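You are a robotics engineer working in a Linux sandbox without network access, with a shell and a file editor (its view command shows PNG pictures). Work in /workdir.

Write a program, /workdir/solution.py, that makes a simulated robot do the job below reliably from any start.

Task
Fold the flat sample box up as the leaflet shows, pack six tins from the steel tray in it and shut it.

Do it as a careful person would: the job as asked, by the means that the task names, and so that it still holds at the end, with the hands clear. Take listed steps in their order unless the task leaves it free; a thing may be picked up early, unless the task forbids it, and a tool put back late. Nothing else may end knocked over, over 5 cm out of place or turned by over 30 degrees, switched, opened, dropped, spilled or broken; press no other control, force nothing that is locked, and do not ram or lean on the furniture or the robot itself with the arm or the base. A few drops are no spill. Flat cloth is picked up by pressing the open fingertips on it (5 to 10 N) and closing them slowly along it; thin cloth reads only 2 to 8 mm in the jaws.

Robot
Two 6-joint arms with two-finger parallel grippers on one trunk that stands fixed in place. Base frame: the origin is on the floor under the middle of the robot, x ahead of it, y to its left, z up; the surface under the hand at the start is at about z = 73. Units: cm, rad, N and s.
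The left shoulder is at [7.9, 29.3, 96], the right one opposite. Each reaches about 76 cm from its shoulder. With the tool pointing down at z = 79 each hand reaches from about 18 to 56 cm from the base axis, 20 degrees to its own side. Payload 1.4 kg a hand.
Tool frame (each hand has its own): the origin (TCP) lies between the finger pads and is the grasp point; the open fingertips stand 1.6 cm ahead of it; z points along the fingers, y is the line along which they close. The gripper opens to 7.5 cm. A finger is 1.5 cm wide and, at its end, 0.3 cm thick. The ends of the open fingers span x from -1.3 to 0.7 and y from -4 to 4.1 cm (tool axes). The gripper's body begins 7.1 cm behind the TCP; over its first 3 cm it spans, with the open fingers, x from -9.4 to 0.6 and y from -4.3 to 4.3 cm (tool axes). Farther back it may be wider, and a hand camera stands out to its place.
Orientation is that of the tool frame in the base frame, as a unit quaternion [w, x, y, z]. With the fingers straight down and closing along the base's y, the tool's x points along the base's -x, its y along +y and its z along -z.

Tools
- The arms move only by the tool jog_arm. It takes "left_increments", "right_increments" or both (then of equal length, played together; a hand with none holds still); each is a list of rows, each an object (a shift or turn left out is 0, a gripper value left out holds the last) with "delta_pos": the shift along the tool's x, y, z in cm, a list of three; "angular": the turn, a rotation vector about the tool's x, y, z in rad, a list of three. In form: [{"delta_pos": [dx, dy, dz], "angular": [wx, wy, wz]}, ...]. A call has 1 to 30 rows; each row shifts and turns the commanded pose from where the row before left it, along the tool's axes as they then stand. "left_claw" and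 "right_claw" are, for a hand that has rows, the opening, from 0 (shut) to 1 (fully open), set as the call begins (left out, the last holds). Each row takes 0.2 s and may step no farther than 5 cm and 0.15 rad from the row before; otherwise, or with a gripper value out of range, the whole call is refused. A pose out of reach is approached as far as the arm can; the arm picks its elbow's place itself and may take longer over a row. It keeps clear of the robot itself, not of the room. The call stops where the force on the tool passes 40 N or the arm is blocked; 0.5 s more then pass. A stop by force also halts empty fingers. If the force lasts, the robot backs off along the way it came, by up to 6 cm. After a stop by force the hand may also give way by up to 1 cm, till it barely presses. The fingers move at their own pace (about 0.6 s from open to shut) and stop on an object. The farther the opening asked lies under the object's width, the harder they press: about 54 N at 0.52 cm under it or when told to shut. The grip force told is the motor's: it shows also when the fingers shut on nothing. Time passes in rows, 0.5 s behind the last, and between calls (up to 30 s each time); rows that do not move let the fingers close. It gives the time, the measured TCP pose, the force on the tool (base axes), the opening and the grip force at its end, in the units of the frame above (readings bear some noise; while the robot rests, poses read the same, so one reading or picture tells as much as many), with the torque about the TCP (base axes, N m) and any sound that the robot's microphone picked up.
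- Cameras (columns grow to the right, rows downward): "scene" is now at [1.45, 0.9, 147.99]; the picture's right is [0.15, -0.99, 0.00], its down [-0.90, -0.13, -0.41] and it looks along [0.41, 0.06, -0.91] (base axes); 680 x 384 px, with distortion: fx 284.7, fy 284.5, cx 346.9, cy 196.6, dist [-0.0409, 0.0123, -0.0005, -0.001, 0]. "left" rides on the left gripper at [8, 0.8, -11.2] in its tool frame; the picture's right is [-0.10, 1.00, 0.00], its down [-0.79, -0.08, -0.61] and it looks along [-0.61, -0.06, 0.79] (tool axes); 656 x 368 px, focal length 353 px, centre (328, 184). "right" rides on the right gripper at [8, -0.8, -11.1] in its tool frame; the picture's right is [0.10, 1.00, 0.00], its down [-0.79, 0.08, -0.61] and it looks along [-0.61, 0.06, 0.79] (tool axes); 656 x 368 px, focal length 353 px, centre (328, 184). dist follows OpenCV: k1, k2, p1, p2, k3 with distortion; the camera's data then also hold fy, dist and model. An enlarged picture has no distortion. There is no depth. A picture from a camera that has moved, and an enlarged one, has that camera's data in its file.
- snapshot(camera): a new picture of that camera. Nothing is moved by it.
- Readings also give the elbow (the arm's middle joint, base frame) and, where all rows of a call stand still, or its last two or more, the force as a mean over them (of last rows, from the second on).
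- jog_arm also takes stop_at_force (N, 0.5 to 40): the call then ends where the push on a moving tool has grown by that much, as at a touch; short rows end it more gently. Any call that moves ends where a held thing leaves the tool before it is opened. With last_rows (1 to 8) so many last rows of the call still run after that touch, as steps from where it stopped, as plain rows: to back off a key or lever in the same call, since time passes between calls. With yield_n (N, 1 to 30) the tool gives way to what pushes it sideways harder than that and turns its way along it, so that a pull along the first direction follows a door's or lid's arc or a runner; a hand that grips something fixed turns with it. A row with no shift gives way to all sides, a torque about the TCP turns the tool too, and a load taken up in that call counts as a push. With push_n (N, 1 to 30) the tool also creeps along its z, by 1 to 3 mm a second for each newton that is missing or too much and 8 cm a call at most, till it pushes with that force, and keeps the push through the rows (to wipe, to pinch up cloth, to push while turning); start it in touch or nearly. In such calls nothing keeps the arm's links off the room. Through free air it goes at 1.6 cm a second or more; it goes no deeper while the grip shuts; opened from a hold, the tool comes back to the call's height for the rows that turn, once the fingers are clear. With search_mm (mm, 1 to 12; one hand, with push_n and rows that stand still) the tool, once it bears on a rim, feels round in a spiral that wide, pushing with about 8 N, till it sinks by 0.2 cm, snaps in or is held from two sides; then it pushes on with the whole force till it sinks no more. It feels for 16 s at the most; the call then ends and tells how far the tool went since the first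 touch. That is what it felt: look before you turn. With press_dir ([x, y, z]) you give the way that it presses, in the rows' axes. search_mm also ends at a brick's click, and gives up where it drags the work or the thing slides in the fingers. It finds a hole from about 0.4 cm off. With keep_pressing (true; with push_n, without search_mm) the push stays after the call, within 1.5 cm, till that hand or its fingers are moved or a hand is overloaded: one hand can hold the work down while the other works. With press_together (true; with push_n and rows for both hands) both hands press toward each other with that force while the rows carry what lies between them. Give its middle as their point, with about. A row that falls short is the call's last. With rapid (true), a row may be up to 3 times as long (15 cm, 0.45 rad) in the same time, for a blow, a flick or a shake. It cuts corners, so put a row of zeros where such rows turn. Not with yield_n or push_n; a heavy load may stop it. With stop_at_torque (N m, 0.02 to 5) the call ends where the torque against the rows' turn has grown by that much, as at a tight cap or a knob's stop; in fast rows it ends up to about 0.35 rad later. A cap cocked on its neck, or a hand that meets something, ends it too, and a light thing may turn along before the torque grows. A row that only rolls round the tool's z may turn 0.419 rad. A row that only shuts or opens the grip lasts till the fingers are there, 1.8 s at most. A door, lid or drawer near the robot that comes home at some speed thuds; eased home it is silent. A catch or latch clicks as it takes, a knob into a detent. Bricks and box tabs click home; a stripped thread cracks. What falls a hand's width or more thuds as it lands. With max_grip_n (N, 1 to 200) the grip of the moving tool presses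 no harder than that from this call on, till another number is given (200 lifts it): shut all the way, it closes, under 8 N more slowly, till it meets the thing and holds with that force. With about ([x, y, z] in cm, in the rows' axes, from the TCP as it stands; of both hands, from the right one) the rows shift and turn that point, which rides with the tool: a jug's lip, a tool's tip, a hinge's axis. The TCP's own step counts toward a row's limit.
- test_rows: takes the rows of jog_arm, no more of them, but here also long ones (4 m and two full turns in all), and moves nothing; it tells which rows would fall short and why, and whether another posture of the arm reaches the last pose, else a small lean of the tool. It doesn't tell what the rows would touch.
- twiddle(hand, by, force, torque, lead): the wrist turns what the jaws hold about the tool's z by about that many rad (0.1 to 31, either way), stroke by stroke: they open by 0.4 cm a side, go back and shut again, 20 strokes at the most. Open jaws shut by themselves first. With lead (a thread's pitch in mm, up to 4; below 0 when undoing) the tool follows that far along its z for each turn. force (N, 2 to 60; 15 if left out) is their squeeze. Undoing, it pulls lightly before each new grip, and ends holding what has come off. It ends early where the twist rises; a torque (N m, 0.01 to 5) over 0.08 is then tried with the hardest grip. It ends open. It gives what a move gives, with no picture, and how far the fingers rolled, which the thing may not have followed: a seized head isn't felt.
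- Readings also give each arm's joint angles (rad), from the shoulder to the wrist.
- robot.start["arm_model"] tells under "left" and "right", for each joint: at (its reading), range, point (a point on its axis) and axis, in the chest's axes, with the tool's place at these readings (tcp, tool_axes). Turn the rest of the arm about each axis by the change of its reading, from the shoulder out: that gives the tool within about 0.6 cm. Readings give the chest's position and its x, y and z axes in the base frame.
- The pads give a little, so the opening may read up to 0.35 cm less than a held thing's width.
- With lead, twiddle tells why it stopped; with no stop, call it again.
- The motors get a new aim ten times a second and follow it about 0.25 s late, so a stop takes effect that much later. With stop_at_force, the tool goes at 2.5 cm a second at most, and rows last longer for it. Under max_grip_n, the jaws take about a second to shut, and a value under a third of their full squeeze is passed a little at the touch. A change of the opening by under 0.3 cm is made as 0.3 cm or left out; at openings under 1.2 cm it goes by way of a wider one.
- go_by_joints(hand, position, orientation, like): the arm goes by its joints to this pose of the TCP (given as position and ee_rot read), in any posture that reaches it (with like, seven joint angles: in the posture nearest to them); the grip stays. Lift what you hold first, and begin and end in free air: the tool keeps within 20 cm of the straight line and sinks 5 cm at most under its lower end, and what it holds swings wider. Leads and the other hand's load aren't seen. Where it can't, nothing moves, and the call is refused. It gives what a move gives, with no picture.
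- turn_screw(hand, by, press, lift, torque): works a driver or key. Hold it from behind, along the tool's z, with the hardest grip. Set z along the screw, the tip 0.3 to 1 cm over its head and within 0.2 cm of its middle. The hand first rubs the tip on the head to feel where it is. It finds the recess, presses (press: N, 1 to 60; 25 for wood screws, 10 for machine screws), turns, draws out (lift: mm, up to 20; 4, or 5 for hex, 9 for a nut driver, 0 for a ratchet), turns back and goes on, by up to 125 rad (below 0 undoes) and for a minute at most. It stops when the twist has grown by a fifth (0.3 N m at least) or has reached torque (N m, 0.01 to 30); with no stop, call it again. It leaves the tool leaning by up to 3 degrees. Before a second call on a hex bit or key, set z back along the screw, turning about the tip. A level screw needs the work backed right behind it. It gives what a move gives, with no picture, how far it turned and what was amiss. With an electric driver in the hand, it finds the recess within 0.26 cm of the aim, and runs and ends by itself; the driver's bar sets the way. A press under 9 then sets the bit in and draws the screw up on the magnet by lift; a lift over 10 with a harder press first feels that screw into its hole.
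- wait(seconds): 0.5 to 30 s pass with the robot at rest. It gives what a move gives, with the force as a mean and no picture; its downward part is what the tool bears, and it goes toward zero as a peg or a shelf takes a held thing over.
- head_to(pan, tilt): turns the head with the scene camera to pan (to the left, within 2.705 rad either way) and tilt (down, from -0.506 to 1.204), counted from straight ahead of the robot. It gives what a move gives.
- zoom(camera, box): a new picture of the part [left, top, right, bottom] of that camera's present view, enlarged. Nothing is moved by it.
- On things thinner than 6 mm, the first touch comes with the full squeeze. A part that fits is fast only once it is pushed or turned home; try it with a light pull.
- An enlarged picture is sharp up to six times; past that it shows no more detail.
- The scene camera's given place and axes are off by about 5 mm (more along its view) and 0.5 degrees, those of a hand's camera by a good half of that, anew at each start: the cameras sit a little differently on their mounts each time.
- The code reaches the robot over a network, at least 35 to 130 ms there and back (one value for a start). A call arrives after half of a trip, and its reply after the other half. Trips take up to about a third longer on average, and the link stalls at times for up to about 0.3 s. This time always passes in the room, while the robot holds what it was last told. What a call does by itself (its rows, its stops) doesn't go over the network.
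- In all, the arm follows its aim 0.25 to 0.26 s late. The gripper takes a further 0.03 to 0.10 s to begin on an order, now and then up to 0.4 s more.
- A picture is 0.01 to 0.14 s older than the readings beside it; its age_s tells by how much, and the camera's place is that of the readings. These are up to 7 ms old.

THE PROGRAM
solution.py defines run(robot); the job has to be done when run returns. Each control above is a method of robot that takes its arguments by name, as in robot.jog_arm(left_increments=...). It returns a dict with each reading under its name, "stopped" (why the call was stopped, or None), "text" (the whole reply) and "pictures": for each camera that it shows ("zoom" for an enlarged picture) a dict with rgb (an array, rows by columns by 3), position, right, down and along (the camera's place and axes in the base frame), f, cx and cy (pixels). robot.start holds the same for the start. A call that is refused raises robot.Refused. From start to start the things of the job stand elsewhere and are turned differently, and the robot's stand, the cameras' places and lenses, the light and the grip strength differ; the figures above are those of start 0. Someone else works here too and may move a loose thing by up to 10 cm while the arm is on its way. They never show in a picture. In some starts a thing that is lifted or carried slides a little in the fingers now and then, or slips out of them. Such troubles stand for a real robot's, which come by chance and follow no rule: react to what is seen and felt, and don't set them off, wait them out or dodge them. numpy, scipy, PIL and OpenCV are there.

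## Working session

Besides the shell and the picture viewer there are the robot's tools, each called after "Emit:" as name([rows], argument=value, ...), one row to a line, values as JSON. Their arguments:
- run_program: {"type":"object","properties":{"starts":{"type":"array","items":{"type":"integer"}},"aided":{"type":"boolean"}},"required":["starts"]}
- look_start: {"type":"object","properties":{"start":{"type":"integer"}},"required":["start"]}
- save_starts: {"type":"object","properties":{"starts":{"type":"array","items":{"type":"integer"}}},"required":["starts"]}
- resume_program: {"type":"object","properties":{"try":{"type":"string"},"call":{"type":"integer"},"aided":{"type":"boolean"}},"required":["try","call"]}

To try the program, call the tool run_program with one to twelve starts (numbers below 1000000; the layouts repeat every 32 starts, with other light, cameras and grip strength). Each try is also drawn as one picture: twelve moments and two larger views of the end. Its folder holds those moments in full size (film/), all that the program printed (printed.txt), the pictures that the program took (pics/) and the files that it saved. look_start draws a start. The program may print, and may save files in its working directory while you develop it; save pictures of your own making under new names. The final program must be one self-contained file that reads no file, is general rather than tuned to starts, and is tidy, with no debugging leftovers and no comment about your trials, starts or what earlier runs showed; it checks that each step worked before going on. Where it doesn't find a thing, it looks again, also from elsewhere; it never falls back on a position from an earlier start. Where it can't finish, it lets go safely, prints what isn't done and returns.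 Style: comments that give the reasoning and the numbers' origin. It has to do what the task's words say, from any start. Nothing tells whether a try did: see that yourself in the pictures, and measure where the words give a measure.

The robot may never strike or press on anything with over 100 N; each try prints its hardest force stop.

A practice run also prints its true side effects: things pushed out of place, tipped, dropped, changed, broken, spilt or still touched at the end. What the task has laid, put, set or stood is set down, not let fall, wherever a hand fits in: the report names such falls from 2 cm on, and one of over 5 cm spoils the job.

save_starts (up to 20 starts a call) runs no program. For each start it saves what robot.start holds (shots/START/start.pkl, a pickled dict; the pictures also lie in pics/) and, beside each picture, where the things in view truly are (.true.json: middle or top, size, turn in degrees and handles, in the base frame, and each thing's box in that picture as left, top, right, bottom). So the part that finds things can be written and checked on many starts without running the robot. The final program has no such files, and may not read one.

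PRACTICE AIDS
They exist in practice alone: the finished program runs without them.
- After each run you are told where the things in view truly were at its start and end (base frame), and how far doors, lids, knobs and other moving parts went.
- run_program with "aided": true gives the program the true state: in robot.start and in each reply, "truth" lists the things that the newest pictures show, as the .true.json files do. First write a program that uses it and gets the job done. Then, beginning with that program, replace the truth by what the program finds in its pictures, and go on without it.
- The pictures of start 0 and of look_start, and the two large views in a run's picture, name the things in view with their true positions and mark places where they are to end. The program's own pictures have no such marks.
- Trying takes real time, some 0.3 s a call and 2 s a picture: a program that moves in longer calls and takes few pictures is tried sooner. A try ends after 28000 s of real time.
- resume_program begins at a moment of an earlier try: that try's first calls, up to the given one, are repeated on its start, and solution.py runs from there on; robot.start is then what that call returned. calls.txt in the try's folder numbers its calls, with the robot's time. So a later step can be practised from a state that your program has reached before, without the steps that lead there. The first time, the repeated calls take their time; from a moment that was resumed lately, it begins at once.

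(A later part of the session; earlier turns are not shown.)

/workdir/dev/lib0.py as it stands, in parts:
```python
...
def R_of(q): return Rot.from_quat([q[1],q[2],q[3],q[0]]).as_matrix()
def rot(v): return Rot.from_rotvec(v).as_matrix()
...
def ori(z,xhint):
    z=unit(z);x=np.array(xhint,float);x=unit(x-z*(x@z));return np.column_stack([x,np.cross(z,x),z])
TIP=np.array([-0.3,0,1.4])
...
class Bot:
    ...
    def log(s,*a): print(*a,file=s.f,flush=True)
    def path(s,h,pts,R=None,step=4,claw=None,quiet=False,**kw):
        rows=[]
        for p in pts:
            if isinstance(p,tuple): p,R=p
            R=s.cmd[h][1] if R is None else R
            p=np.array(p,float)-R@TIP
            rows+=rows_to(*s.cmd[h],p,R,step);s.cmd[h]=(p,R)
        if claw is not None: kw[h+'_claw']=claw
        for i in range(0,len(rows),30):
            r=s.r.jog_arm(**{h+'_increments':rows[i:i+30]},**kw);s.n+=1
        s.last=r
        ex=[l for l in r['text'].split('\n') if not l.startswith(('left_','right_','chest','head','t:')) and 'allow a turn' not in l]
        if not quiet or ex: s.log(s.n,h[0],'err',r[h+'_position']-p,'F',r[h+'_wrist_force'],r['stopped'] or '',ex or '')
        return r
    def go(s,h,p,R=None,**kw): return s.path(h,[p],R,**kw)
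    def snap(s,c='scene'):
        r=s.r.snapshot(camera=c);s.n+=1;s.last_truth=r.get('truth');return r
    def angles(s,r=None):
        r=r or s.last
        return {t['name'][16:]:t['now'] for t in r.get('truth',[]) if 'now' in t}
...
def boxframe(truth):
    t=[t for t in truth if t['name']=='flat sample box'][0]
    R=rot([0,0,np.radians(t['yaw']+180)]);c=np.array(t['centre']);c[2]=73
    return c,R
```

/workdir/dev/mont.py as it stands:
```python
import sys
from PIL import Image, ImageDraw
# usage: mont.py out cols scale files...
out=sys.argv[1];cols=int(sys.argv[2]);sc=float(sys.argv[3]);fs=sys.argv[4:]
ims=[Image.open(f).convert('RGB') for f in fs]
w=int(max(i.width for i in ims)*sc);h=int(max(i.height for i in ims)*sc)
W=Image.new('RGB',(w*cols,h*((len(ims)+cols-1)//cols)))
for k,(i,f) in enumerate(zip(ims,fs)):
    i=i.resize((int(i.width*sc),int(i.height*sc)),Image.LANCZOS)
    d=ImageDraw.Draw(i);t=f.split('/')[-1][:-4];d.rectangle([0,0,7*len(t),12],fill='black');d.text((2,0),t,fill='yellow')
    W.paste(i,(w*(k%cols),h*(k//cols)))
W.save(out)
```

View /tmp/a.png

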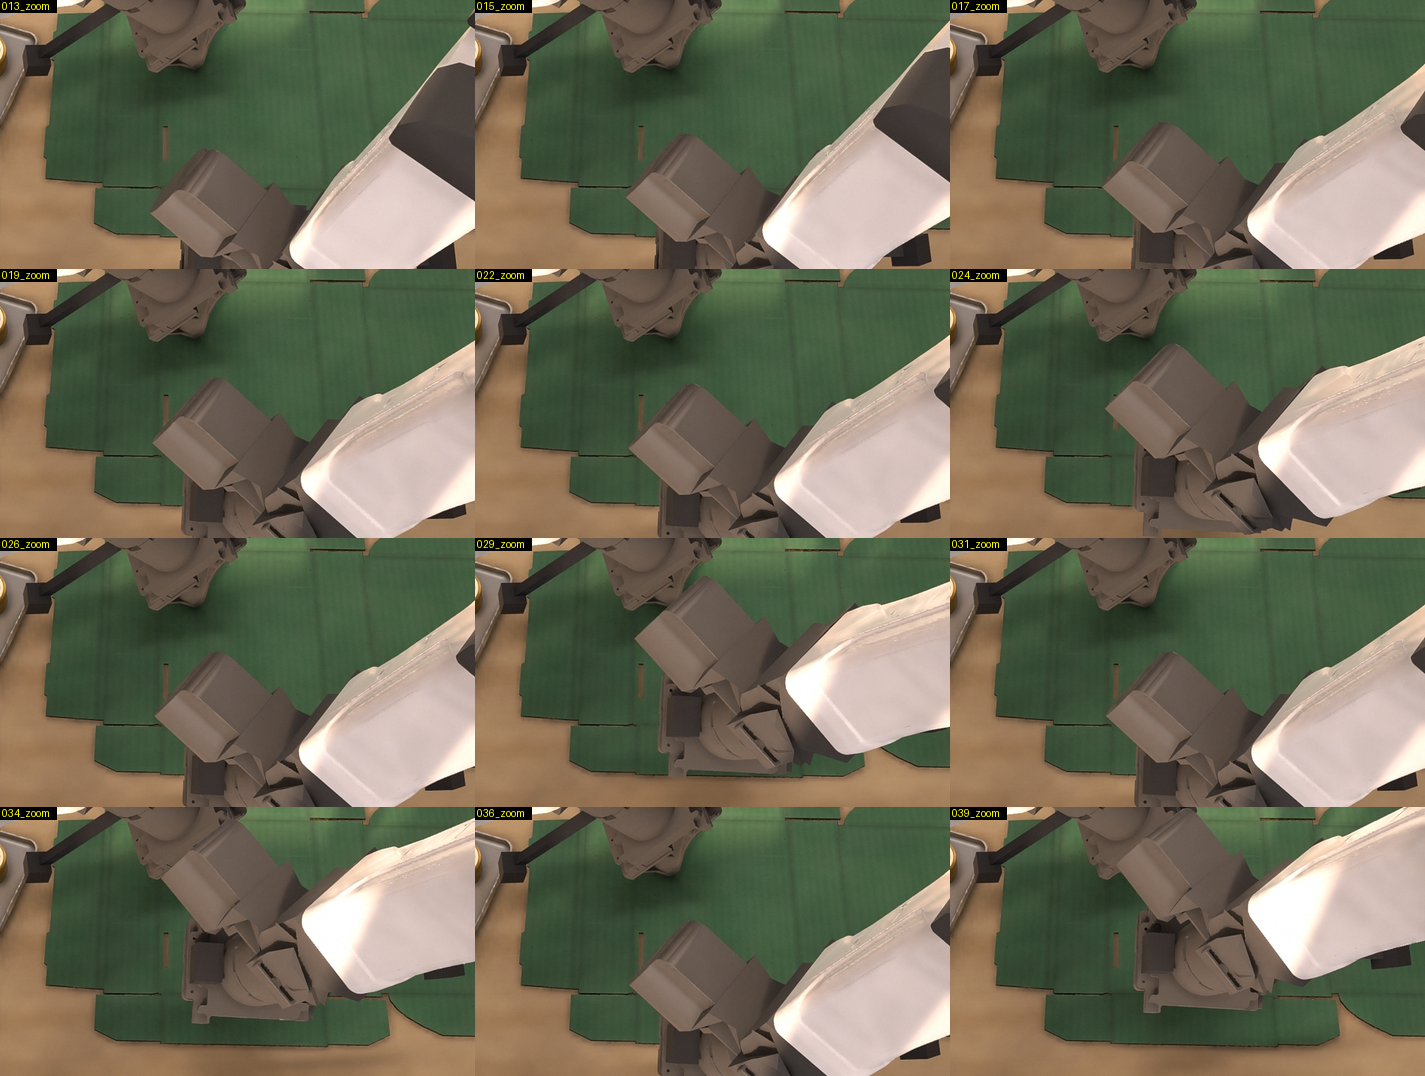

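```bash
cd /workdir
python3 - <<'E'
s=open('dev/lib0.py').read()
s=s.replace("""            r=s.r.jog_arm(**{h+'_increments':rows[i:i+30]},**kw);s.n+=1
""","""            r=s.r.jog_arm(**{h+'_increments':rows[i:i+30]},**kw);s.n+=1
            if r['stopped'] or 'out of reach' in r['text']:
                s.cmd[h]=(np.array(r[h+'_position']),R_of(r[h+'_ee_rot']));break
""")
s=s.replace("'err',r[h+'_position']-p,","'tip',s.loc(s.tip(h)),'err',r[h+'_position']-p,")
s=s.replace("    def go(s,","""    def loc(s,p): return p
    def tip(s,h): return np.array(s.last[h+'_position'])+R_of(s.last[h+'_ee_rot'])@TIP
    def ctip(s,h): return s.cmd[h][0]+s.cmd[h][1]@TIP
    def touch(s,h,f=6,depth=3,step=0.12):
        s.go(h,s.ctip(h)-[0,0,depth],step=step,stop_at_force=f)
        return s.tip(h)[2]
    def go(s,""")
s=s.replace("'allow a turn' not in l","'allow a turn' not in l and 'so far' not in l")
open('dev/lib0.py','w').write(s)
E
cat > dev/e1.py <<'E'
def run(robot):
    b=Bot(robot)
    b.go('left',[30,38,95],rot([0,0,.3])@D,claw=0)
    b.go('right',[34,-36,95],D,claw=0)
    robot.head_to(pan=-0.1,tilt=1.1);b.n+=1
    r=b.snap();c=r['pictures']['scene'];C,Q=boxframe(r['truth']);W=lambda u,v,z:C+Q@[u,v,z]
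    b.loc=lambda p:(p-C)@Q
    RL=ori(Q@[0.2,-0.7,-1],Q@[-.3,1,0])
    b.go('left',W(3,3,8),RL);b.go('left',W(3,3,2.5),step=2);b.touch('left');b.go('left',b.ctip('left')-[0,0,1.0],step=0.2)
    RR=ori(Q@[0.0,0.25,-1],Q@[0,-1,0])
    b.go('right',W(-16,-2,10),RR);b.go('right',W(-16,-2,2),step=2);z0=b.touch('right')-73
    def show(tag):
        r=b.snap('right');b.log(tag,{k:v for k,v in b.angles(r).items() if abs(v)>0.5},[b.loc(np.array(t['centre'])) for t in r['truth'] if t['name']=='flat sample box'])
    show('down')
    for u in (-15.5,-15,-14.5,-14,-13.5):
        b.go('right',W(u,-2,z0-0.1),step=0.2)
    show('push')
    b.go('right',W(-13.5,-2,z0+1.0),step=0.2);show('lift')
    b.go('right',W(-13.3,-2,z0+2.0),step=0.2);show('lift')
    def arc(a,r=4.0): a=np.radians(a);return W(-9.65-r*np.cos(a)-0.5*np.sin(a),-2,z0+0.15+r*np.sin(a)-0.5*np.cos(a))
    for a in (40,60,90,120,140):
        b.path('right',[arc(x) for x in range(30,a+1,10)],step=1);show(a)
        b.path('right',[arc(x) for x in range(a,29,-10)],step=1);show('back')
    for i in range(2):
        robot.wait(seconds=10);show('wait')
E
cat dev/lib0.py dev/e1.py > solution.py
```

```text
(no output)
```

Emit:
run_program(starts=[15], aided=true)

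```text
start 15: the program ran to its end; ended at 72 s after 46 calls; force stops 0; side effects: sample box is still touched; picture: runs/008_start15/film.png
truly, at the start (base frame, cm): flat sample box middle [44.3, -13.4, 73.1], turned 174.0 degrees; tin middle [43.4, 13.2, 74.5], turned -95.0 degrees; flat sample box inside top [44.3, -13.6, 73.3], turned 174.0 degrees; tin middle [50.4, 10.0, 74.5], turned -49.0 degrees; tin middle [39.6, 23.2, 74.5], turned -164.0 degrees; tin middle [53.5, 17.0, 74.5], turned -72.0 degrees; tin middle [36.5, 16.3, 74.5], turned -141.0 degrees; tin middle [46.6, 20.1, 74.5], turned -118.0 degrees; flat sample box right side middle [32.2, -12.2, 73.1], turned to 0.0 degrees (shut 90.0, open 0.0); steel tray middle [45.0, 16.6, 73.6], turned -114.0 degrees; flat sample box right front ear middle [33.3, -2.0, 73.1], turned to -0.0 degrees (shut 90.0, open 0.0); flat sample box right back ear middle [31.2, -22.2, 73.1], turned to 0.0 degrees (shut 90.0, open 0.0); flat sample box front wall middle [45.3, -3.3, 73.1], turned to -0.0 degrees (shut 90.0, open 0.0); flat sample box back wall middle [43.2, -23.5, 73.1], turned to -0.0 degrees (shut 90.0, open 0.0); flat sample box wall top middle [45.6, -0.6, 73.1], turned to -0.0 degrees (shut 90.0, open 0.0); flat sample box inner wall middle [45.9, 2.2, 73.1], turned to -0.0 degrees (shut 90.0, open 0.0)
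truly, at the end (base frame, cm): flat sample box middle [44.7, -13.5, 73.1], turned 175.0 degrees; tin middle [43.4, 13.2, 74.5], turned -95.0 degrees; flat sample box inside top [44.7, -13.7, 73.3], turned 175.0 degrees; tin middle [50.4, 10.0, 74.5], turned -49.0 degrees; tin middle [39.6, 23.2, 74.5], turned -164.0 degrees; tin middle [53.5, 17.0, 74.5], turned -72.0 degrees; tin middle [36.5, 16.3, 74.5], turned -141.0 degrees; tin middle [46.6, 20.1, 74.5], turned -118.0 degrees; flat sample box right side middle [32.7, -12.4, 73.2], turned to 0.0 degrees (shut 90.0, open 0.0); flat sample box front wall middle [45.7, -3.4, 73.2], turned to 0.0 degrees (shut 90.0, open 0.0); flat sample box right back ear middle [31.7, -22.4, 73.2], turned to -0.0 degrees (shut 90.0, open 0.0); flat sample box wall top middle [45.9, -0.6, 73.2], turned to -0.0 degrees (shut 90.0, open 0.0); flat sample box left side middle [56.8, -14.6, 73.2], turned to 0.0 degrees (shut 90.0, open 0.0); flat sample box inner wall middle [46.2, 2.1, 73.2], turned to -0.0 degrees (shut 90.0, open 0.0); flat sample box left front ear middle [57.7, -4.4, 73.2], turned to 0.0 degrees (shut 90.0, open 0.0); flat sample box right front ear middle [33.6, -2.2, 73.2], turned to 0.0 degrees (shut 90.0, open 0.0)
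truly, parts that move: flat sample box right side turns from 90 (shut) to 0 (open) degrees: 0 at the start, 0 to 0 on the way, 0 at the end; flat sample box right front ear turns from 90 (shut) to 0 (open) degrees: -0 at the start, -0 to -0 on the way, 0 at the end; flat sample box right back ear turns from 90 (shut) to 0 (open) degrees: 0 at the start, 0 to 0 on the way, -0 at the end; flat sample box front wall turns from 90 (shut) to 0 (open) degrees: -0 at the start, -0 to -0 on the way, 0 at the end; flat sample box back wall turns from 90 (shut) to 0 (open) degrees: -0 at the start, -0 to -0 on the way, 0 at the end; flat sample box wall top turns from 90 (shut) to 0 (open) degrees: -0 at the start, -0 to -0 on the way, -0 at the end; flat sample box inner wall turns from 90 (shut) to 0 (open) degrees: -0 at the start, -0 to -0 on the way, -0 at the end; flat sample box right lid wing turns from 90 (shut) to 0 (open) degrees: 0 at the start, 0 to 0 on the way, 0 at the end
```

```bash
cd /workdir; R=$(ls -d runs/* | tail -1); cat $R/log.txt | cut -c1-250; python3 dev/mont.py /tmp/a.png 3 0.7 $(ls $R/pics/*right.png | tail -n +2 | head -12)
```

```text
1 l tip [30.2  38.22 94.79] err [ 0.2   0.22 -0.21] F [1.1, 0.8, -0.1]  
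2 r tip [ 34.09 -36.11  95.19] err [ 0.09 -0.1   0.19] F [-4.6, 1.5, -2.2]  
5 l tip [3.06 3.03 8.15] err [0.05 0.02 0.14] F [1.3, -0.8, 1.3]  
6 l tip [3.05 3.09 2.77] err [0.05 0.08 0.27] F [-2.9, 1.5, 3.0]  
7 l tip [2.99 3.17 2.11] err [0.   0.16 2.61] F [3.2, -2.7, -0.7] stopped in row 5 (left hand): the force on the tool changed by as much as was asked; the commanded pose now lies on the row's line, as far along as the tool got ["stopped in row 5 (lef
8 l tip [2.93 3.01 1.52] err [-0.07 -0.15  0.41] F [2.3, -1.0, 5.1]  
9 r tip [-15.72  -2.07  10.19] err [ 0.26 -0.09  0.19] F [-1.1, -1.3, 1.9]  
10 r tip [-15.71  -2.28   2.2 ] err [ 0.25 -0.3   0.2 ] F [-0.7, 1.0, 3.8]  
11 r tip [-15.66  -2.24   0.44] err [ 0.3  -0.27  1.44] F [1.4, 1.6, 2.4] stopped in row 17 (right hand): the force on the tool changed by as much as was asked; the commanded pose now lies on the row's line, as far along as the tool got ["stopped in 
down {} [array([0. , 0. , 0.1])]
13 r tip [-15.73  -2.16   0.42] err [-0.24 -0.13  0.08] F [-2.3, -3.0, 6.8]  
14 r tip [-15.6   -2.29   0.38] err [-0.61 -0.21  0.05] F [-4.3, -1.1, 7.6]  
15 r tip [-15.51  -2.35   0.39] err [-0.99 -0.23  0.06] F [-5.4, -1.0, 7.8]  
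16 r tip [-15.46  -2.38   0.37] err [-1.42 -0.21  0.04] F [-6.7, -1.2, 13.3]  
17 r tip [-15.43  -2.4    0.41] err [-1.88 -0.2   0.07] F [-6.5, -0.2, 9.3]  
push {} [array([0. , 0. , 0.1])]
19 r tip [-13.67  -1.88   1.28] err [-0.15  0.13 -0.16] F [1.5, 0.8, -4.0]  
lift {} [array([ 0.41, -0.06,  0.2 ])]
21 r tip [-13.39  -1.98   2.23] err [-0.08  0.02 -0.21] F [-2.0, -0.3, -1.7]  
lift {} [array([ 0.41, -0.06,  0.2 ])]
23 r tip [-13.23  -2.03   2.57] err [-0.19 -0.02 -0.21] F [-0.2, 1.4, -3.7]  
40 {} [array([ 0.41, -0.06,  0.2 ])]
25 r tip [-13.44  -1.98   2.14] err [-0.07  0.02 -0.02] F [0.5, -0.7, 2.5]  
back {} [array([ 0.41, -0.06,  0.2 ])]
27 r tip [-12.2   -2.     3.67] err [-0.12  0.01 -0.13] F [-0.1, 0.3, -3.0]  
60 {} [array([ 0.41, -0.06,  0.2 ])]
29 r tip [-13.36  -1.92   2.11] err [ 0.02  0.07 -0.05] F [1.6, -0.2, 1.5]  
back {} [array([ 0.41, -0.06,  0.1 ])]
31 r tip [-10.14  -1.98   4.54] err [ 0.    0.02 -0.05] F [-3.9, -2.7, 1.2]  
90 {} [array([ 0.41, -0.06,  0.1 ])]
33 r tip [-13.38  -1.96   2.17] err [-0.    0.04  0.01] F [0.3, -0.5, 2.6]  
back {} [array([ 0.41, -0.06,  0.1 ])]
35 r tip [-8.08 -2.    4.28] err [-0.    0.   -0.02] F [-3.7, -0.7, 2.1]  
120 {} [array([ 0.41, -0.06,  0.1 ])]
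37 r tip [-13.46  -1.91   2.23] err [-0.08  0.09  0.07] F [-0.4, -1.1, 1.8]  
back {} [array([ 0.41, -0.06,  0.1 ])]
39 r tip [-6.89 -2.15  3.41] err [-0.   -0.15 -0.13] F [-4.6, -1.4, 1.6]  
140 {} [array([ 0.41, -0.06,  0.1 ])]
41 r tip [-13.48  -1.91   2.2 ] err [-0.1   0.1   0.04] F [0.0, -0.8, 2.0]  
back {} [array([ 0.41, -0.06,  0.1 ])]
wait {} [array([ 0.41, -0.06,  0.1 ])]
wait {} [array([ 0.41, -0.06,  0.1 ])]
```

View /tmp/a.png

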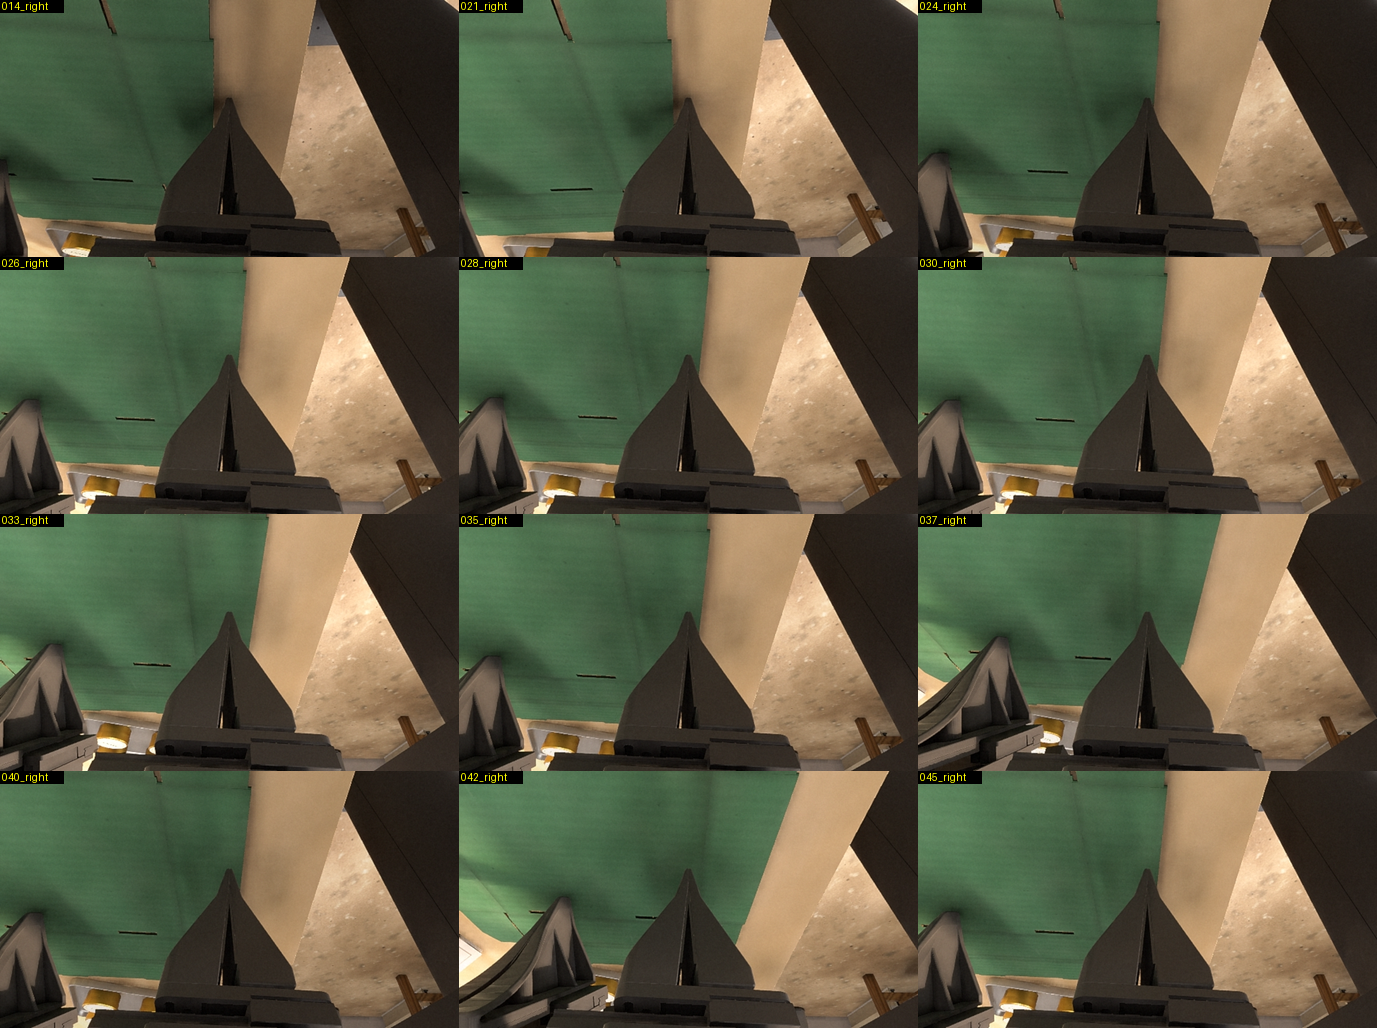

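```bash
cd /workdir
python3 - <<'E'
s=open('dev/lib0.py').read()
i=s.index("    def touch");j=s.index("    def go(s,")
s=s[:i]+"""    def touch(s,h,f=8,step=0.4):
        for i in range(12):
            r=s.go(h,s.ctip(h)-[0,0,step],step=0.2,quiet=True)
            F=r[h+'_wrist_force'][2]
            if F>f: break
        s.log('touch',h,s.loc(s.tip(h)),s.loc(s.ctip(h)),r[h+'_wrist_force'])
        return s.tip(h)[2]+0.02*F
"""+s[j:]
s=s.replace("['stopped'] or '',ex or '')","['stopped'] or '',ex if not r['stopped'] and ex else '')")
open('dev/lib0.py','w').write(s)
s=open('dev/e1.py').read()
s=s.replace("b.touch('left');b.go('left',b.ctip('left')-[0,0,1.0],step=0.2)","b.touch('left',12)")
s=s.replace("W(-16,-2,10)","W(-15.7,-2,10)").replace("b.go('right',W(-16,-2,2),step=2)","b.go('right',W(-15.7,-2,1.2),step=2)")
s=s.replace("""    for u in (-15.5,-15,-14.5,-14,-13.5):
        b.go('right',W(u,-2,z0-0.1),step=0.2)
""","""    b.go('right',W(-13.0,-2,z0-0.5),step=0.3)
""")
s=s.replace("""    b.go('right',W(-13.5,-2,z0+1.0),step=0.2);show('lift')
    b.go('right',W(-13.3,-2,z0+2.0),step=0.2);show('lift')
""","""    b.go('right',W(-13.0,-2,z0+0.1),step=0.05);show('lift')
    b.go('right',W(-13.0,-2,z0+0.6),step=0.05);show('lift')
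    b.go('right',W(-13.0,-2,z0+1.2),step=0.1);show('lift')
    b.go('right',W(-12.8,-2,z0+2.0),step=0.2);show('lift')
""")
open('dev/e1.py','w').write(s)
E
cat dev/lib0.py dev/e1.py > solution.py
```

```text
(no output)
```

Emit:
run_program(starts=[15], aided=true)

```text
start 15: the program ran to its end; ended at 78 s after 52 calls; force stops 0; side effects: sample box is still touched; picture: runs/009_start15/film.png
truly, at the start (base frame, cm): flat sample box middle [44.3, -13.4, 73.1], turned 174.0 degrees; tin middle [43.4, 13.2, 74.5], turned -95.0 degrees; flat sample box inside top [44.3, -13.6, 73.3], turned 174.0 degrees; tin middle [50.4, 10.0, 74.5], turned -49.0 degrees; tin middle [39.6, 23.2, 74.5], turned -164.0 degrees; tin middle [53.5, 17.0, 74.5], turned -72.0 degrees; tin middle [36.5, 16.3, 74.5], turned -141.0 degrees; tin middle [46.6, 20.1, 74.5], turned -118.0 degrees; flat sample box right side middle [32.2, -12.2, 73.1], turned to 0.0 degrees (shut 90.0, open 0.0); steel tray middle [45.0, 16.6, 73.6], turned -114.0 degrees; flat sample box right front ear middle [33.3, -2.0, 73.1], turned to -0.0 degrees (shut 90.0, open 0.0); flat sample box right back ear middle [31.2, -22.2, 73.1], turned to 0.0 degrees (shut 90.0, open 0.0); flat sample box front wall middle [45.3, -3.3, 73.1], turned to -0.0 degrees (shut 90.0, open 0.0); flat sample box back wall middle [43.2, -23.5, 73.1], turned to -0.0 degrees (shut 90.0, open 0.0); flat sample box wall top middle [45.6, -0.6, 73.1], turned to -0.0 degrees (shut 90.0, open 0.0); flat sample box inner wall middle [45.9, 2.2, 73.1], turned to -0.0 degrees (shut 90.0, open 0.0)
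truly, at the end (base frame, cm): flat sample box middle [44.9, -14.1, 73.1], turned 175.0 degrees; tin middle [43.4, 13.2, 74.5], turned -95.0 degrees; flat sample box inside top [44.9, -14.2, 73.3], turned 175.0 degrees; tin middle [50.4, 10.0, 74.5], turned -49.0 degrees; tin middle [39.6, 23.2, 74.5], turned -164.0 degrees; tin middle [53.5, 17.0, 74.5], turned -72.0 degrees; tin middle [36.5, 16.3, 74.5], turned -141.0 degrees; tin middle [46.6, 20.1, 74.5], turned -118.0 degrees; flat sample box right side middle [32.8, -13.1, 73.2], turned to 0.1 degrees (shut 90.0, open 0.0); flat sample box front wall middle [45.7, -4.0, 73.2], turned to 0.0 degrees (shut 90.0, open 0.0); flat sample box right back ear middle [32.0, -23.1, 73.2], turned to 0.1 degrees (shut 90.0, open 0.0); flat sample box wall top middle [46.0, -1.2, 73.2], turned to -0.0 degrees (shut 90.0, open 0.0); flat sample box left side middle [57.0, -15.1, 73.2], turned to 0.1 degrees (shut 90.0, open 0.0); flat sample box left front ear middle [57.8, -4.9, 73.2], turned to 0.0 degrees (shut 90.0, open 0.0); flat sample box inner wall middle [46.2, 1.5, 73.2], turned to -0.0 degrees (shut 90.0, open 0.0); flat sample box right front ear middle [33.7, -2.8, 73.2], turned to 0.0 degrees (shut 90.0, open 0.0)
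truly, parts that move: flat sample box right side turns from 90 (shut) to 0 (open) degrees: 0 at the start, 0 to 0.1 on the way, 0.1 at the end; flat sample box right front ear turns from 90 (shut) to 0 (open) degrees: -0 at the start, -0 to -0 on the way, 0 at the end; flat sample box right back ear turns from 90 (shut) to 0 (open) degrees: 0 at the start, 0 to 0.1 on the way, 0.1 at the end; flat sample box front wall turns from 90 (shut) to 0 (open) degrees: -0 at the start, -0 to -0 on the way, 0 at the end; flat sample box back wall turns from 90 (shut) to 0 (open) degrees: -0 at the start, -0 to -0 on the way, 0 at the end; flat sample box wall top turns from 90 (shut) to 0 (open) degrees: -0 at the start, -0 to -0 on the way, -0 at the end; flat sample box inner wall turns from 90 (shut) to 0 (open) degrees: -0 at the start, -0 to -0 on the way, -0 at the end; flat sample box right lid wing turns from 90 (shut) to 0 (open) degrees: 0 at the start, 0 to 0 on the way, 0 at the end
```

```bash
cd /workdir; R=$(ls -d runs/* | tail -1); cat $R/log.txt | cut -c1-200; python3 dev/mont.py /tmp/a.png 3 0.6 $(ls $R/pics/*right.png | tail -n +2 | head -15)
```

```text
1 l tip [30.19 38.17 94.77] err [ 0.19  0.17 -0.23] F [-2.2, -1.1, -1.8]  
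2 r tip [ 34.07 -36.16  95.19] err [ 0.06 -0.15  0.19] F [-4.9, 1.6, -2.3]  
5 l tip [3.08 2.98 8.03] err [ 0.07 -0.03  0.02] F [-8.4, 6.3, 0.5]  
6 l tip [3.04 3.08 2.63] err [0.04 0.07 0.13] F [-6.3, 4.4, 2.4]  
touch left [2.94 2.76 1.26] [3.  3.  0.1] [-0.9, 4.5, 15.6]
13 r tip [-15.75  -2.05   9.94] err [-0.06 -0.04 -0.06] F [-2.9, -2.4, -0.1]  
14 r tip [-15.7   -2.14   1.25] err [-0.01 -0.13  0.05] F [0.0, 0.0, 2.8]  
touch right [-15.79  -2.15   0.33] [-15.7  -2.   -0. ] [-3.9, -1.9, 22.5]
down {} [array([ 0.12, -0.19,  0.1 ])]
19 r tip [-15.41  -2.28   0.42] err [-2.32 -0.04  0.14] F [-8.1, 1.2, 8.2]  
push {} [array([ 0.12, -0.19,  0.1 ])]
21 r tip [-14.    -2.22   0.76] err [-0.97 -0.11 -0.11] F [-2.0, 1.1, -2.6]  
lift {} [array([ 0.56, -0.54,  0.1 ])]
23 r tip [-13.13  -1.95   1.36] err [-0.12  0.06 -0.02] F [1.6, 1.3, -1.9]  
lift {} [array([ 0.56, -0.54,  0.1 ])]
25 r tip [-13.09  -2.01   1.89] err [-0.09 -0.   -0.09] F [2.1, 1.4, -2.8]  
lift {} [array([ 0.56, -0.54,  0.1 ])]
27 r tip [-12.89  -2.02   2.69] err [-0.09 -0.01 -0.09] F [-0.1, 0.9, -2.7]  
lift {} [array([ 0.66, -0.53,  0.1 ])]
29 r tip [-13.22  -2.09   2.94] err [-0.18 -0.08 -0.18] F [-0.6, 0.2, -1.9]  
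40 {} [array([ 0.66, -0.53,  0.1 ])]
31 r tip [-13.35  -2.11   2.59] err [ 0.01 -0.11  0.09] F [0.5, -0.1, 1.6]  
back {} [array([ 0.66, -0.53,  0.1 ])]
33 r tip [-12.33  -2.03   4.06] err [-0.25 -0.01 -0.09] F [-0.2, 1.0, -2.0]  
60 {} [array([ 0.66, -0.53,  0.1 ])]
35 r tip [-13.42  -1.98   2.61] err [-0.04  0.02  0.11] F [-0.4, -1.3, 2.4]  
back {} [array([ 0.66, -0.53,  0.1 ])]
37 r tip [-10.07  -2.05   5.08] err [ 0.07 -0.05  0.16] F [-3.6, -1.2, 0.9]  
90 {} [array([ 0.66, -0.53,  0.1 ])]
39 r tip [-13.48  -2.01   2.55] err [-0.1  -0.    0.05] F [0.0, -0.8, 2.0]  
back {} [array([ 0.66, -0.53,  0.1 ])]
41 r tip [-8.06 -2.14  4.65] err [ 0.   -0.14  0.01] F [-4.7, -1.3, 0.8]  
120 {} [array([ 0.66, -0.53,  0.1 ])]
43 r tip [-13.39  -1.99   2.58] err [-0.01  0.01  0.08] F [0.5, -0.4, 1.2]  
back {} [array([ 0.66, -0.53,  0.1 ])]
45 r tip [-6.88 -2.13  4.02] err [ 0.01 -0.13  0.14] F [-5.6, -1.9, 1.6]  
140 {} [array([ 0.66, -0.53,  0.1 ])]
47 r tip [-13.32  -2.01   2.55] err [ 0.06 -0.02  0.05] F [0.1, -0.2, 1.7]  
back {} [array([ 0.66, -0.53,  0.1 ])]
wait {} [array([ 0.67, -0.63,  0.1 ])]
wait {} [array([ 0.67, -0.63,  0.1 ])]
```

View /tmp/a.png

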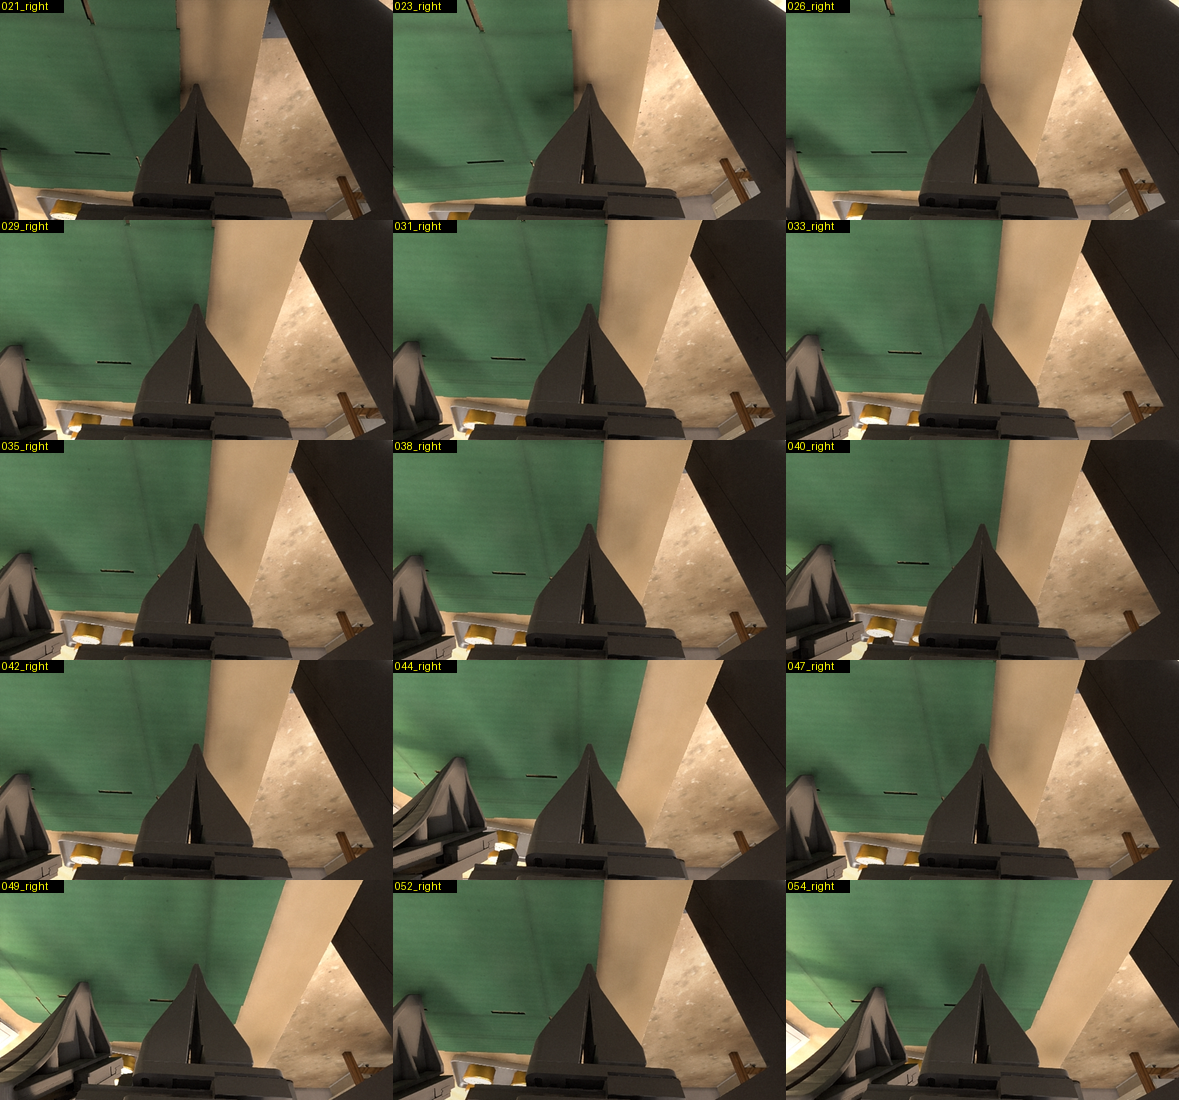

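```bash
cd /workdir
cat > dev/e2.py <<'E'
def run(robot):
    b=Bot(robot)
    b.go('left',[30,38,95],rot([0,0,.3])@D,claw=0)
    b.go('right',[34,-36,95],D,claw=1)
    robot.head_to(pan=-0.1,tilt=1.1);b.n+=1
    r=b.snap();c=r['pictures']['scene'];C,Q=boxframe(r['truth']);W=lambda u,v,z:C+Q@[u,v,z]
    b.loc=lambda p:(p-C)@Q
    def show(tag):
        r=b.snap('right');b.log(tag,b.last['right_grip_width'],b.last['right_gripper_force'],{k:v for k,v in b.angles(r).items() if abs(v)>0.5},[(b.loc(np.array(t['centre'])),t['yaw'],t['tilt']) for t in r['truth'] if t['name']=='flat sample box'])
    def R_(t): return Q@rot([0,np.radians(t),0])@ori([0.0,0.0,-1],[0,-1,0])
    b.go('right',W(-11.6,0,10),R_(-2));b.go('right',W(-11.6,0,1.4),step=2);z0=b.touch('right',14,0.3)-73
    show('down')
    b.path('right',[b.ctip('right')]*6,claw=6.5/7.5);show('close')
    P=b.ctip('right')+Q@[3.25,0,0]
    def tilt(t,w,**kw):
        b.go('right',P+R_(t)@R_(0).T@Q@[-w/2,0,0],R_(t),claw=w/7.5,step=0.3,**kw);show(('tilt',t,w))
    tilt(3,6.2);tilt(7,5.9);tilt(12,5.5);tilt(12,4.5);tilt(12,3);tilt(12,1.5);tilt(12,0)
    tilt(0,0);tilt(0,6)
    tilt(0,0);tilt(15,0);tilt(30,0);tilt(0,0);tilt(0,6)
    for i in range(2):
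        robot.wait(seconds=10);show('wait')
E
cat dev/lib0.py dev/e2.py > solution.py
```

```text
(no output)
```

Emit:
run_program(starts=[15], aided=true)

```text
start 15: the program ran to its end; ended at 59 s after 47 calls; force stops 0; side effects: sample box right side is still touched; picture: runs/010_start15/film.png
truly, at the start (base frame, cm): flat sample box middle [44.3, -13.4, 73.1], turned 174.0 degrees; tin middle [43.4, 13.2, 74.5], turned -95.0 degrees; flat sample box inside top [44.3, -13.6, 73.3], turned 174.0 degrees; tin middle [50.4, 10.0, 74.5], turned -49.0 degrees; tin middle [39.6, 23.2, 74.5], turned -164.0 degrees; tin middle [53.5, 17.0, 74.5], turned -72.0 degrees; tin middle [36.5, 16.3, 74.5], turned -141.0 degrees; tin middle [46.6, 20.1, 74.5], turned -118.0 degrees; flat sample box right side middle [32.2, -12.2, 73.1], turned to 0.0 degrees (shut 90.0, open 0.0); steel tray middle [45.0, 16.6, 73.6], turned -114.0 degrees; flat sample box right front ear middle [33.3, -2.0, 73.1], turned to -0.0 degrees (shut 90.0, open 0.0); flat sample box right back ear middle [31.2, -22.2, 73.1], turned to 0.0 degrees (shut 90.0, open 0.0); flat sample box front wall middle [45.3, -3.3, 73.1], turned to -0.0 degrees (shut 90.0, open 0.0); flat sample box back wall middle [43.2, -23.5, 73.1], turned to -0.0 degrees (shut 90.0, open 0.0); flat sample box wall top middle [45.6, -0.6, 73.1], turned to -0.0 degrees (shut 90.0, open 0.0); flat sample box inner wall middle [45.9, 2.2, 73.1], turned to -0.0 degrees (shut 90.0, open 0.0)
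truly, at the end (base frame, cm): flat sample box middle [48.8, -15.0, 73.1], turned 173.0 degrees; tin middle [43.4, 13.2, 74.5], turned -95.0 degrees; flat sample box inside top [48.8, -15.2, 73.3], turned 173.0 degrees; tin middle [50.4, 10.0, 74.5], turned -49.0 degrees; tin middle [39.6, 23.2, 74.5], turned -164.0 degrees; tin middle [53.5, 17.0, 74.5], turned -72.0 degrees; tin middle [36.5, 16.3, 74.5], turned -141.0 degrees; tin middle [46.6, 20.1, 74.5], turned -118.0 degrees; flat sample box right side middle [36.8, -13.6, 73.1], turned to -0.1 degrees (shut 90.0, open 0.0); flat sample box right back ear middle [35.6, -23.6, 73.2], turned to 1.1 degrees (shut 90.0, open 0.0); flat sample box right front ear middle [38.0, -3.4, 73.2], turned to 1.1 degrees (shut 90.0, open 0.0); flat sample box back wall middle [47.6, -25.1, 73.2], turned to 0.0 degrees (shut 90.0, open 0.0); flat sample box front wall middle [50.0, -5.0, 73.2], turned to 0.3 degrees (shut 90.0, open 0.0); flat sample box right lid wing middle [35.4, -33.6, 73.2], turned to 0.2 degrees (shut 90.0, open 0.0); flat sample box wall top middle [50.3, -2.2, 73.2], turned to -0.1 degrees (shut 90.0, open 0.0); flat sample box inner wall middle [50.7, 0.5, 73.2], turned to -0.1 degrees (shut 90.0, open 0.0)
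truly, parts that move: flat sample box right side turns from 90 (shut) to 0 (open) degrees: 0 at the start, -0.1 to 11.8 on the way, -0.1 at the end; flat sample box right front ear turns from 90 (shut) to 0 (open) degrees: -0 at the start, -0 to 1.1 on the way, 1.1 at the end; flat sample box right back ear turns from 90 (shut) to 0 (open) degrees: 0 at the start, 0 to 1.1 on the way, 1.1 at the end; flat sample box front wall turns from 90 (shut) to 0 (open) degrees: -0 at the start, -0 to 0.7 on the way, 0.3 at the end; flat sample box back wall turns from 90 (shut) to 0 (open) degrees: -0 at the start, -0 to 0.2 on the way, 0 at the end; flat sample box wall top turns from 90 (shut) to 0 (open) degrees: -0 at the start, -0.1 to -0 on the way, -0.1 at the end; flat sample box inner wall turns from 90 (shut) to 0 (open) degrees: -0 at the start, -0.1 to -0 on the way, -0.1 at the end; flat sample box right lid wing turns from 90 (shut) to 0 (open) degrees: 0 at the start, 0 to 0.2 on the way, 0.2 at the end
```

```bash
cd /workdir; R=$(ls -d runs/* | tail -1); cat $R/log.txt | cut -c1-200; python3 dev/mont.py /tmp/a.png 3 0.6 $(ls $R/pics/*right.png | tail -n +2 | head -18)
```

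```text
1 l tip [30.19 38.17 94.77] err [ 0.19  0.17 -0.23] F [-2.2, -1.1, -1.8]  
2 r tip [ 34.09 -36.11  95.19] err [ 0.09 -0.1   0.19] F [-4.9, 1.6, -2.2]  
5 r tip [-11.69  -0.14   9.97] err [-0.1  -0.13 -0.03] F [-3.6, -3.4, 0.7]  
6 r tip [-11.57  -0.01   1.38] err [ 0.03 -0.02 -0.02] F [-0.9, -1.1, 2.3]  
touch right [-11.7   -0.13   0.19] [-11.6   0.   -0.4] [0.6, 0.6, 20.6]
down 7.49 0.0 {} [(array([0. , 0. , 0.1]), 174.0, 0)]
14 r tip [-11.96  -0.12   0.16] err [-0.35 -0.07  0.56] F [-1.9, -0.2, 18.5]  
close 6.5 1.1 {} [(array([-0.41,  0.06,  0.1 ]), 174.0, 0)]
16 r tip [-11.9   -0.17   0.4 ] err [-0.46 -0.1   0.64] F [-5.0, 3.3, 17.8]  
('tilt', 3, 6.2) 6.32 7.1 {'right side': 6.3} [(array([-0.41,  0.06,  0.1 ]), 175.0, 0)]
18 r tip [-11.9   -0.19   0.66] err [-0.62 -0.11  0.7 ] F [-5.9, 2.9, 17.6]  
('tilt', 7, 5.9) 6.11 11.9 {'right side': 11.8} [(array([-0.41,  0.06,  0.1 ]), 175.0, 0)]
20 r tip [-11.83  -0.2    0.92] err [-0.78 -0.11  0.75] F [-4.8, 1.4, 13.7]  
('tilt', 12, 5.5) 5.47 0.1 {} [(array([-0.1 , -0.01,  0.1 ]), 174.0, 0)]
22 r tip [-11.45  -0.23   0.79] err [-0.88 -0.12  0.71] F [-4.5, 1.2, 14.1]  
('tilt', 12, 4.5) 4.45 0.0 {} [(array([-0.31,  0.07,  0.1 ]), 174.0, 0)]
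24 r tip [-10.85  -0.27   0.67] err [-1.   -0.15  0.75] F [-4.3, 1.0, 13.2]  
('tilt', 12, 3) 3.01 0.0 {} [(array([-0.41,  0.06,  0.1 ]), 175.0, 0)]
26 r tip [-10.28  -0.29   0.49] err [-1.16 -0.16  0.72] F [-4.3, 2.6, 13.2]  
('tilt', 12, 1.5) 1.46 0.0 {} [(array([-0.51,  0.05,  0.1 ]), 175.0, 0)]
28 r tip [-9.64 -0.36  0.34] err [-1.25 -0.22  0.73] F [-5.0, -0.2, 10.3]  
('tilt', 12, 0) 0.0 42.9 {} [(array([-0.71,  0.03,  0.1 ]), 175.0, 0)]
30 r tip [-9.68 -0.36  0.27] err [-1.28 -0.21  0.67] F [-0.4, 4.4, 17.3]  
('tilt', 0, 0) 0.0 43.3 {} [(array([-0.71,  0.03,  0.1 ]), 175.0, 0)]
32 r tip [-11.46  -0.6    0.17] err [-0.17 -0.55  0.58] F [0.3, 3.3, 15.8]  
('tilt', 0, 6) 5.98 0.1 {} [(array([ 0.55, -0.44,  0.1 ]), 174.0, 0)]
34 r tip [-11.29  -0.93   0.27] err [-2.87 -0.58  0.67] F [-9.4, 3.4, 17.5]  
('tilt', 0, 0) 0.0 43.1 {'right back ear': 1.1, 'right front ear': 1.1, 'front wall': 0.7} [(array([ 2.29, -0.76,  0.1 ]), 174.0, 0)]
36 r tip [-10.06  -0.84   0.36] err [-1.7  -0.63  0.75] F [-6.4, -2.1, 6.4]  
('tilt', 15, 0) 0.0 43.2 {'right back ear': 1.1, 'right front ear': 1.1} [(array([ 3.42, -0.95,  0.1 ]), 173.0, 0)]
38 r tip [-9.58 -0.7   0.51] err [-1.24 -0.54  0.89] F [-6.9, -2.6, 4.7]  
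('tilt', 30, 0) 0.0 42.7 {'right back ear': 1.1, 'right front ear': 1.1} [(array([ 3.83, -1.01,  0.2 ]), 172.0, 0)]
40 r tip [-9.56 -0.66  0.27] err [-1.2  -0.5   0.68] F [0.3, 3.5, 15.7]  
('tilt', 0, 0) 0.0 43.4 {'right back ear': 1.1, 'right front ear': 1.1} [(array([ 3.83, -1.01,  0.1 ]), 172.0, 0)]
42 r tip [-11.77  -0.8    0.21] err [-0.48 -0.7   0.62] F [-1.6, 2.8, 16.9]  
('tilt', 0, 6) 6.0 0.0 {'right back ear': 1.1, 'right front ear': 1.1} [(array([ 4.64, -1.12,  0.1 ]), 173.0, 0)]
wait 6.0 0.0 {'right back ear': 1.1, 'right front ear': 1.1} [(array([ 4.64, -1.12,  0.1 ]), 173.0, 0)]
wait 6.0 0.0 {'right back ear': 1.1, 'right front ear': 1.1} [(array([ 4.64, -1.12,  0.1 ]), 173.0, 0)]
```

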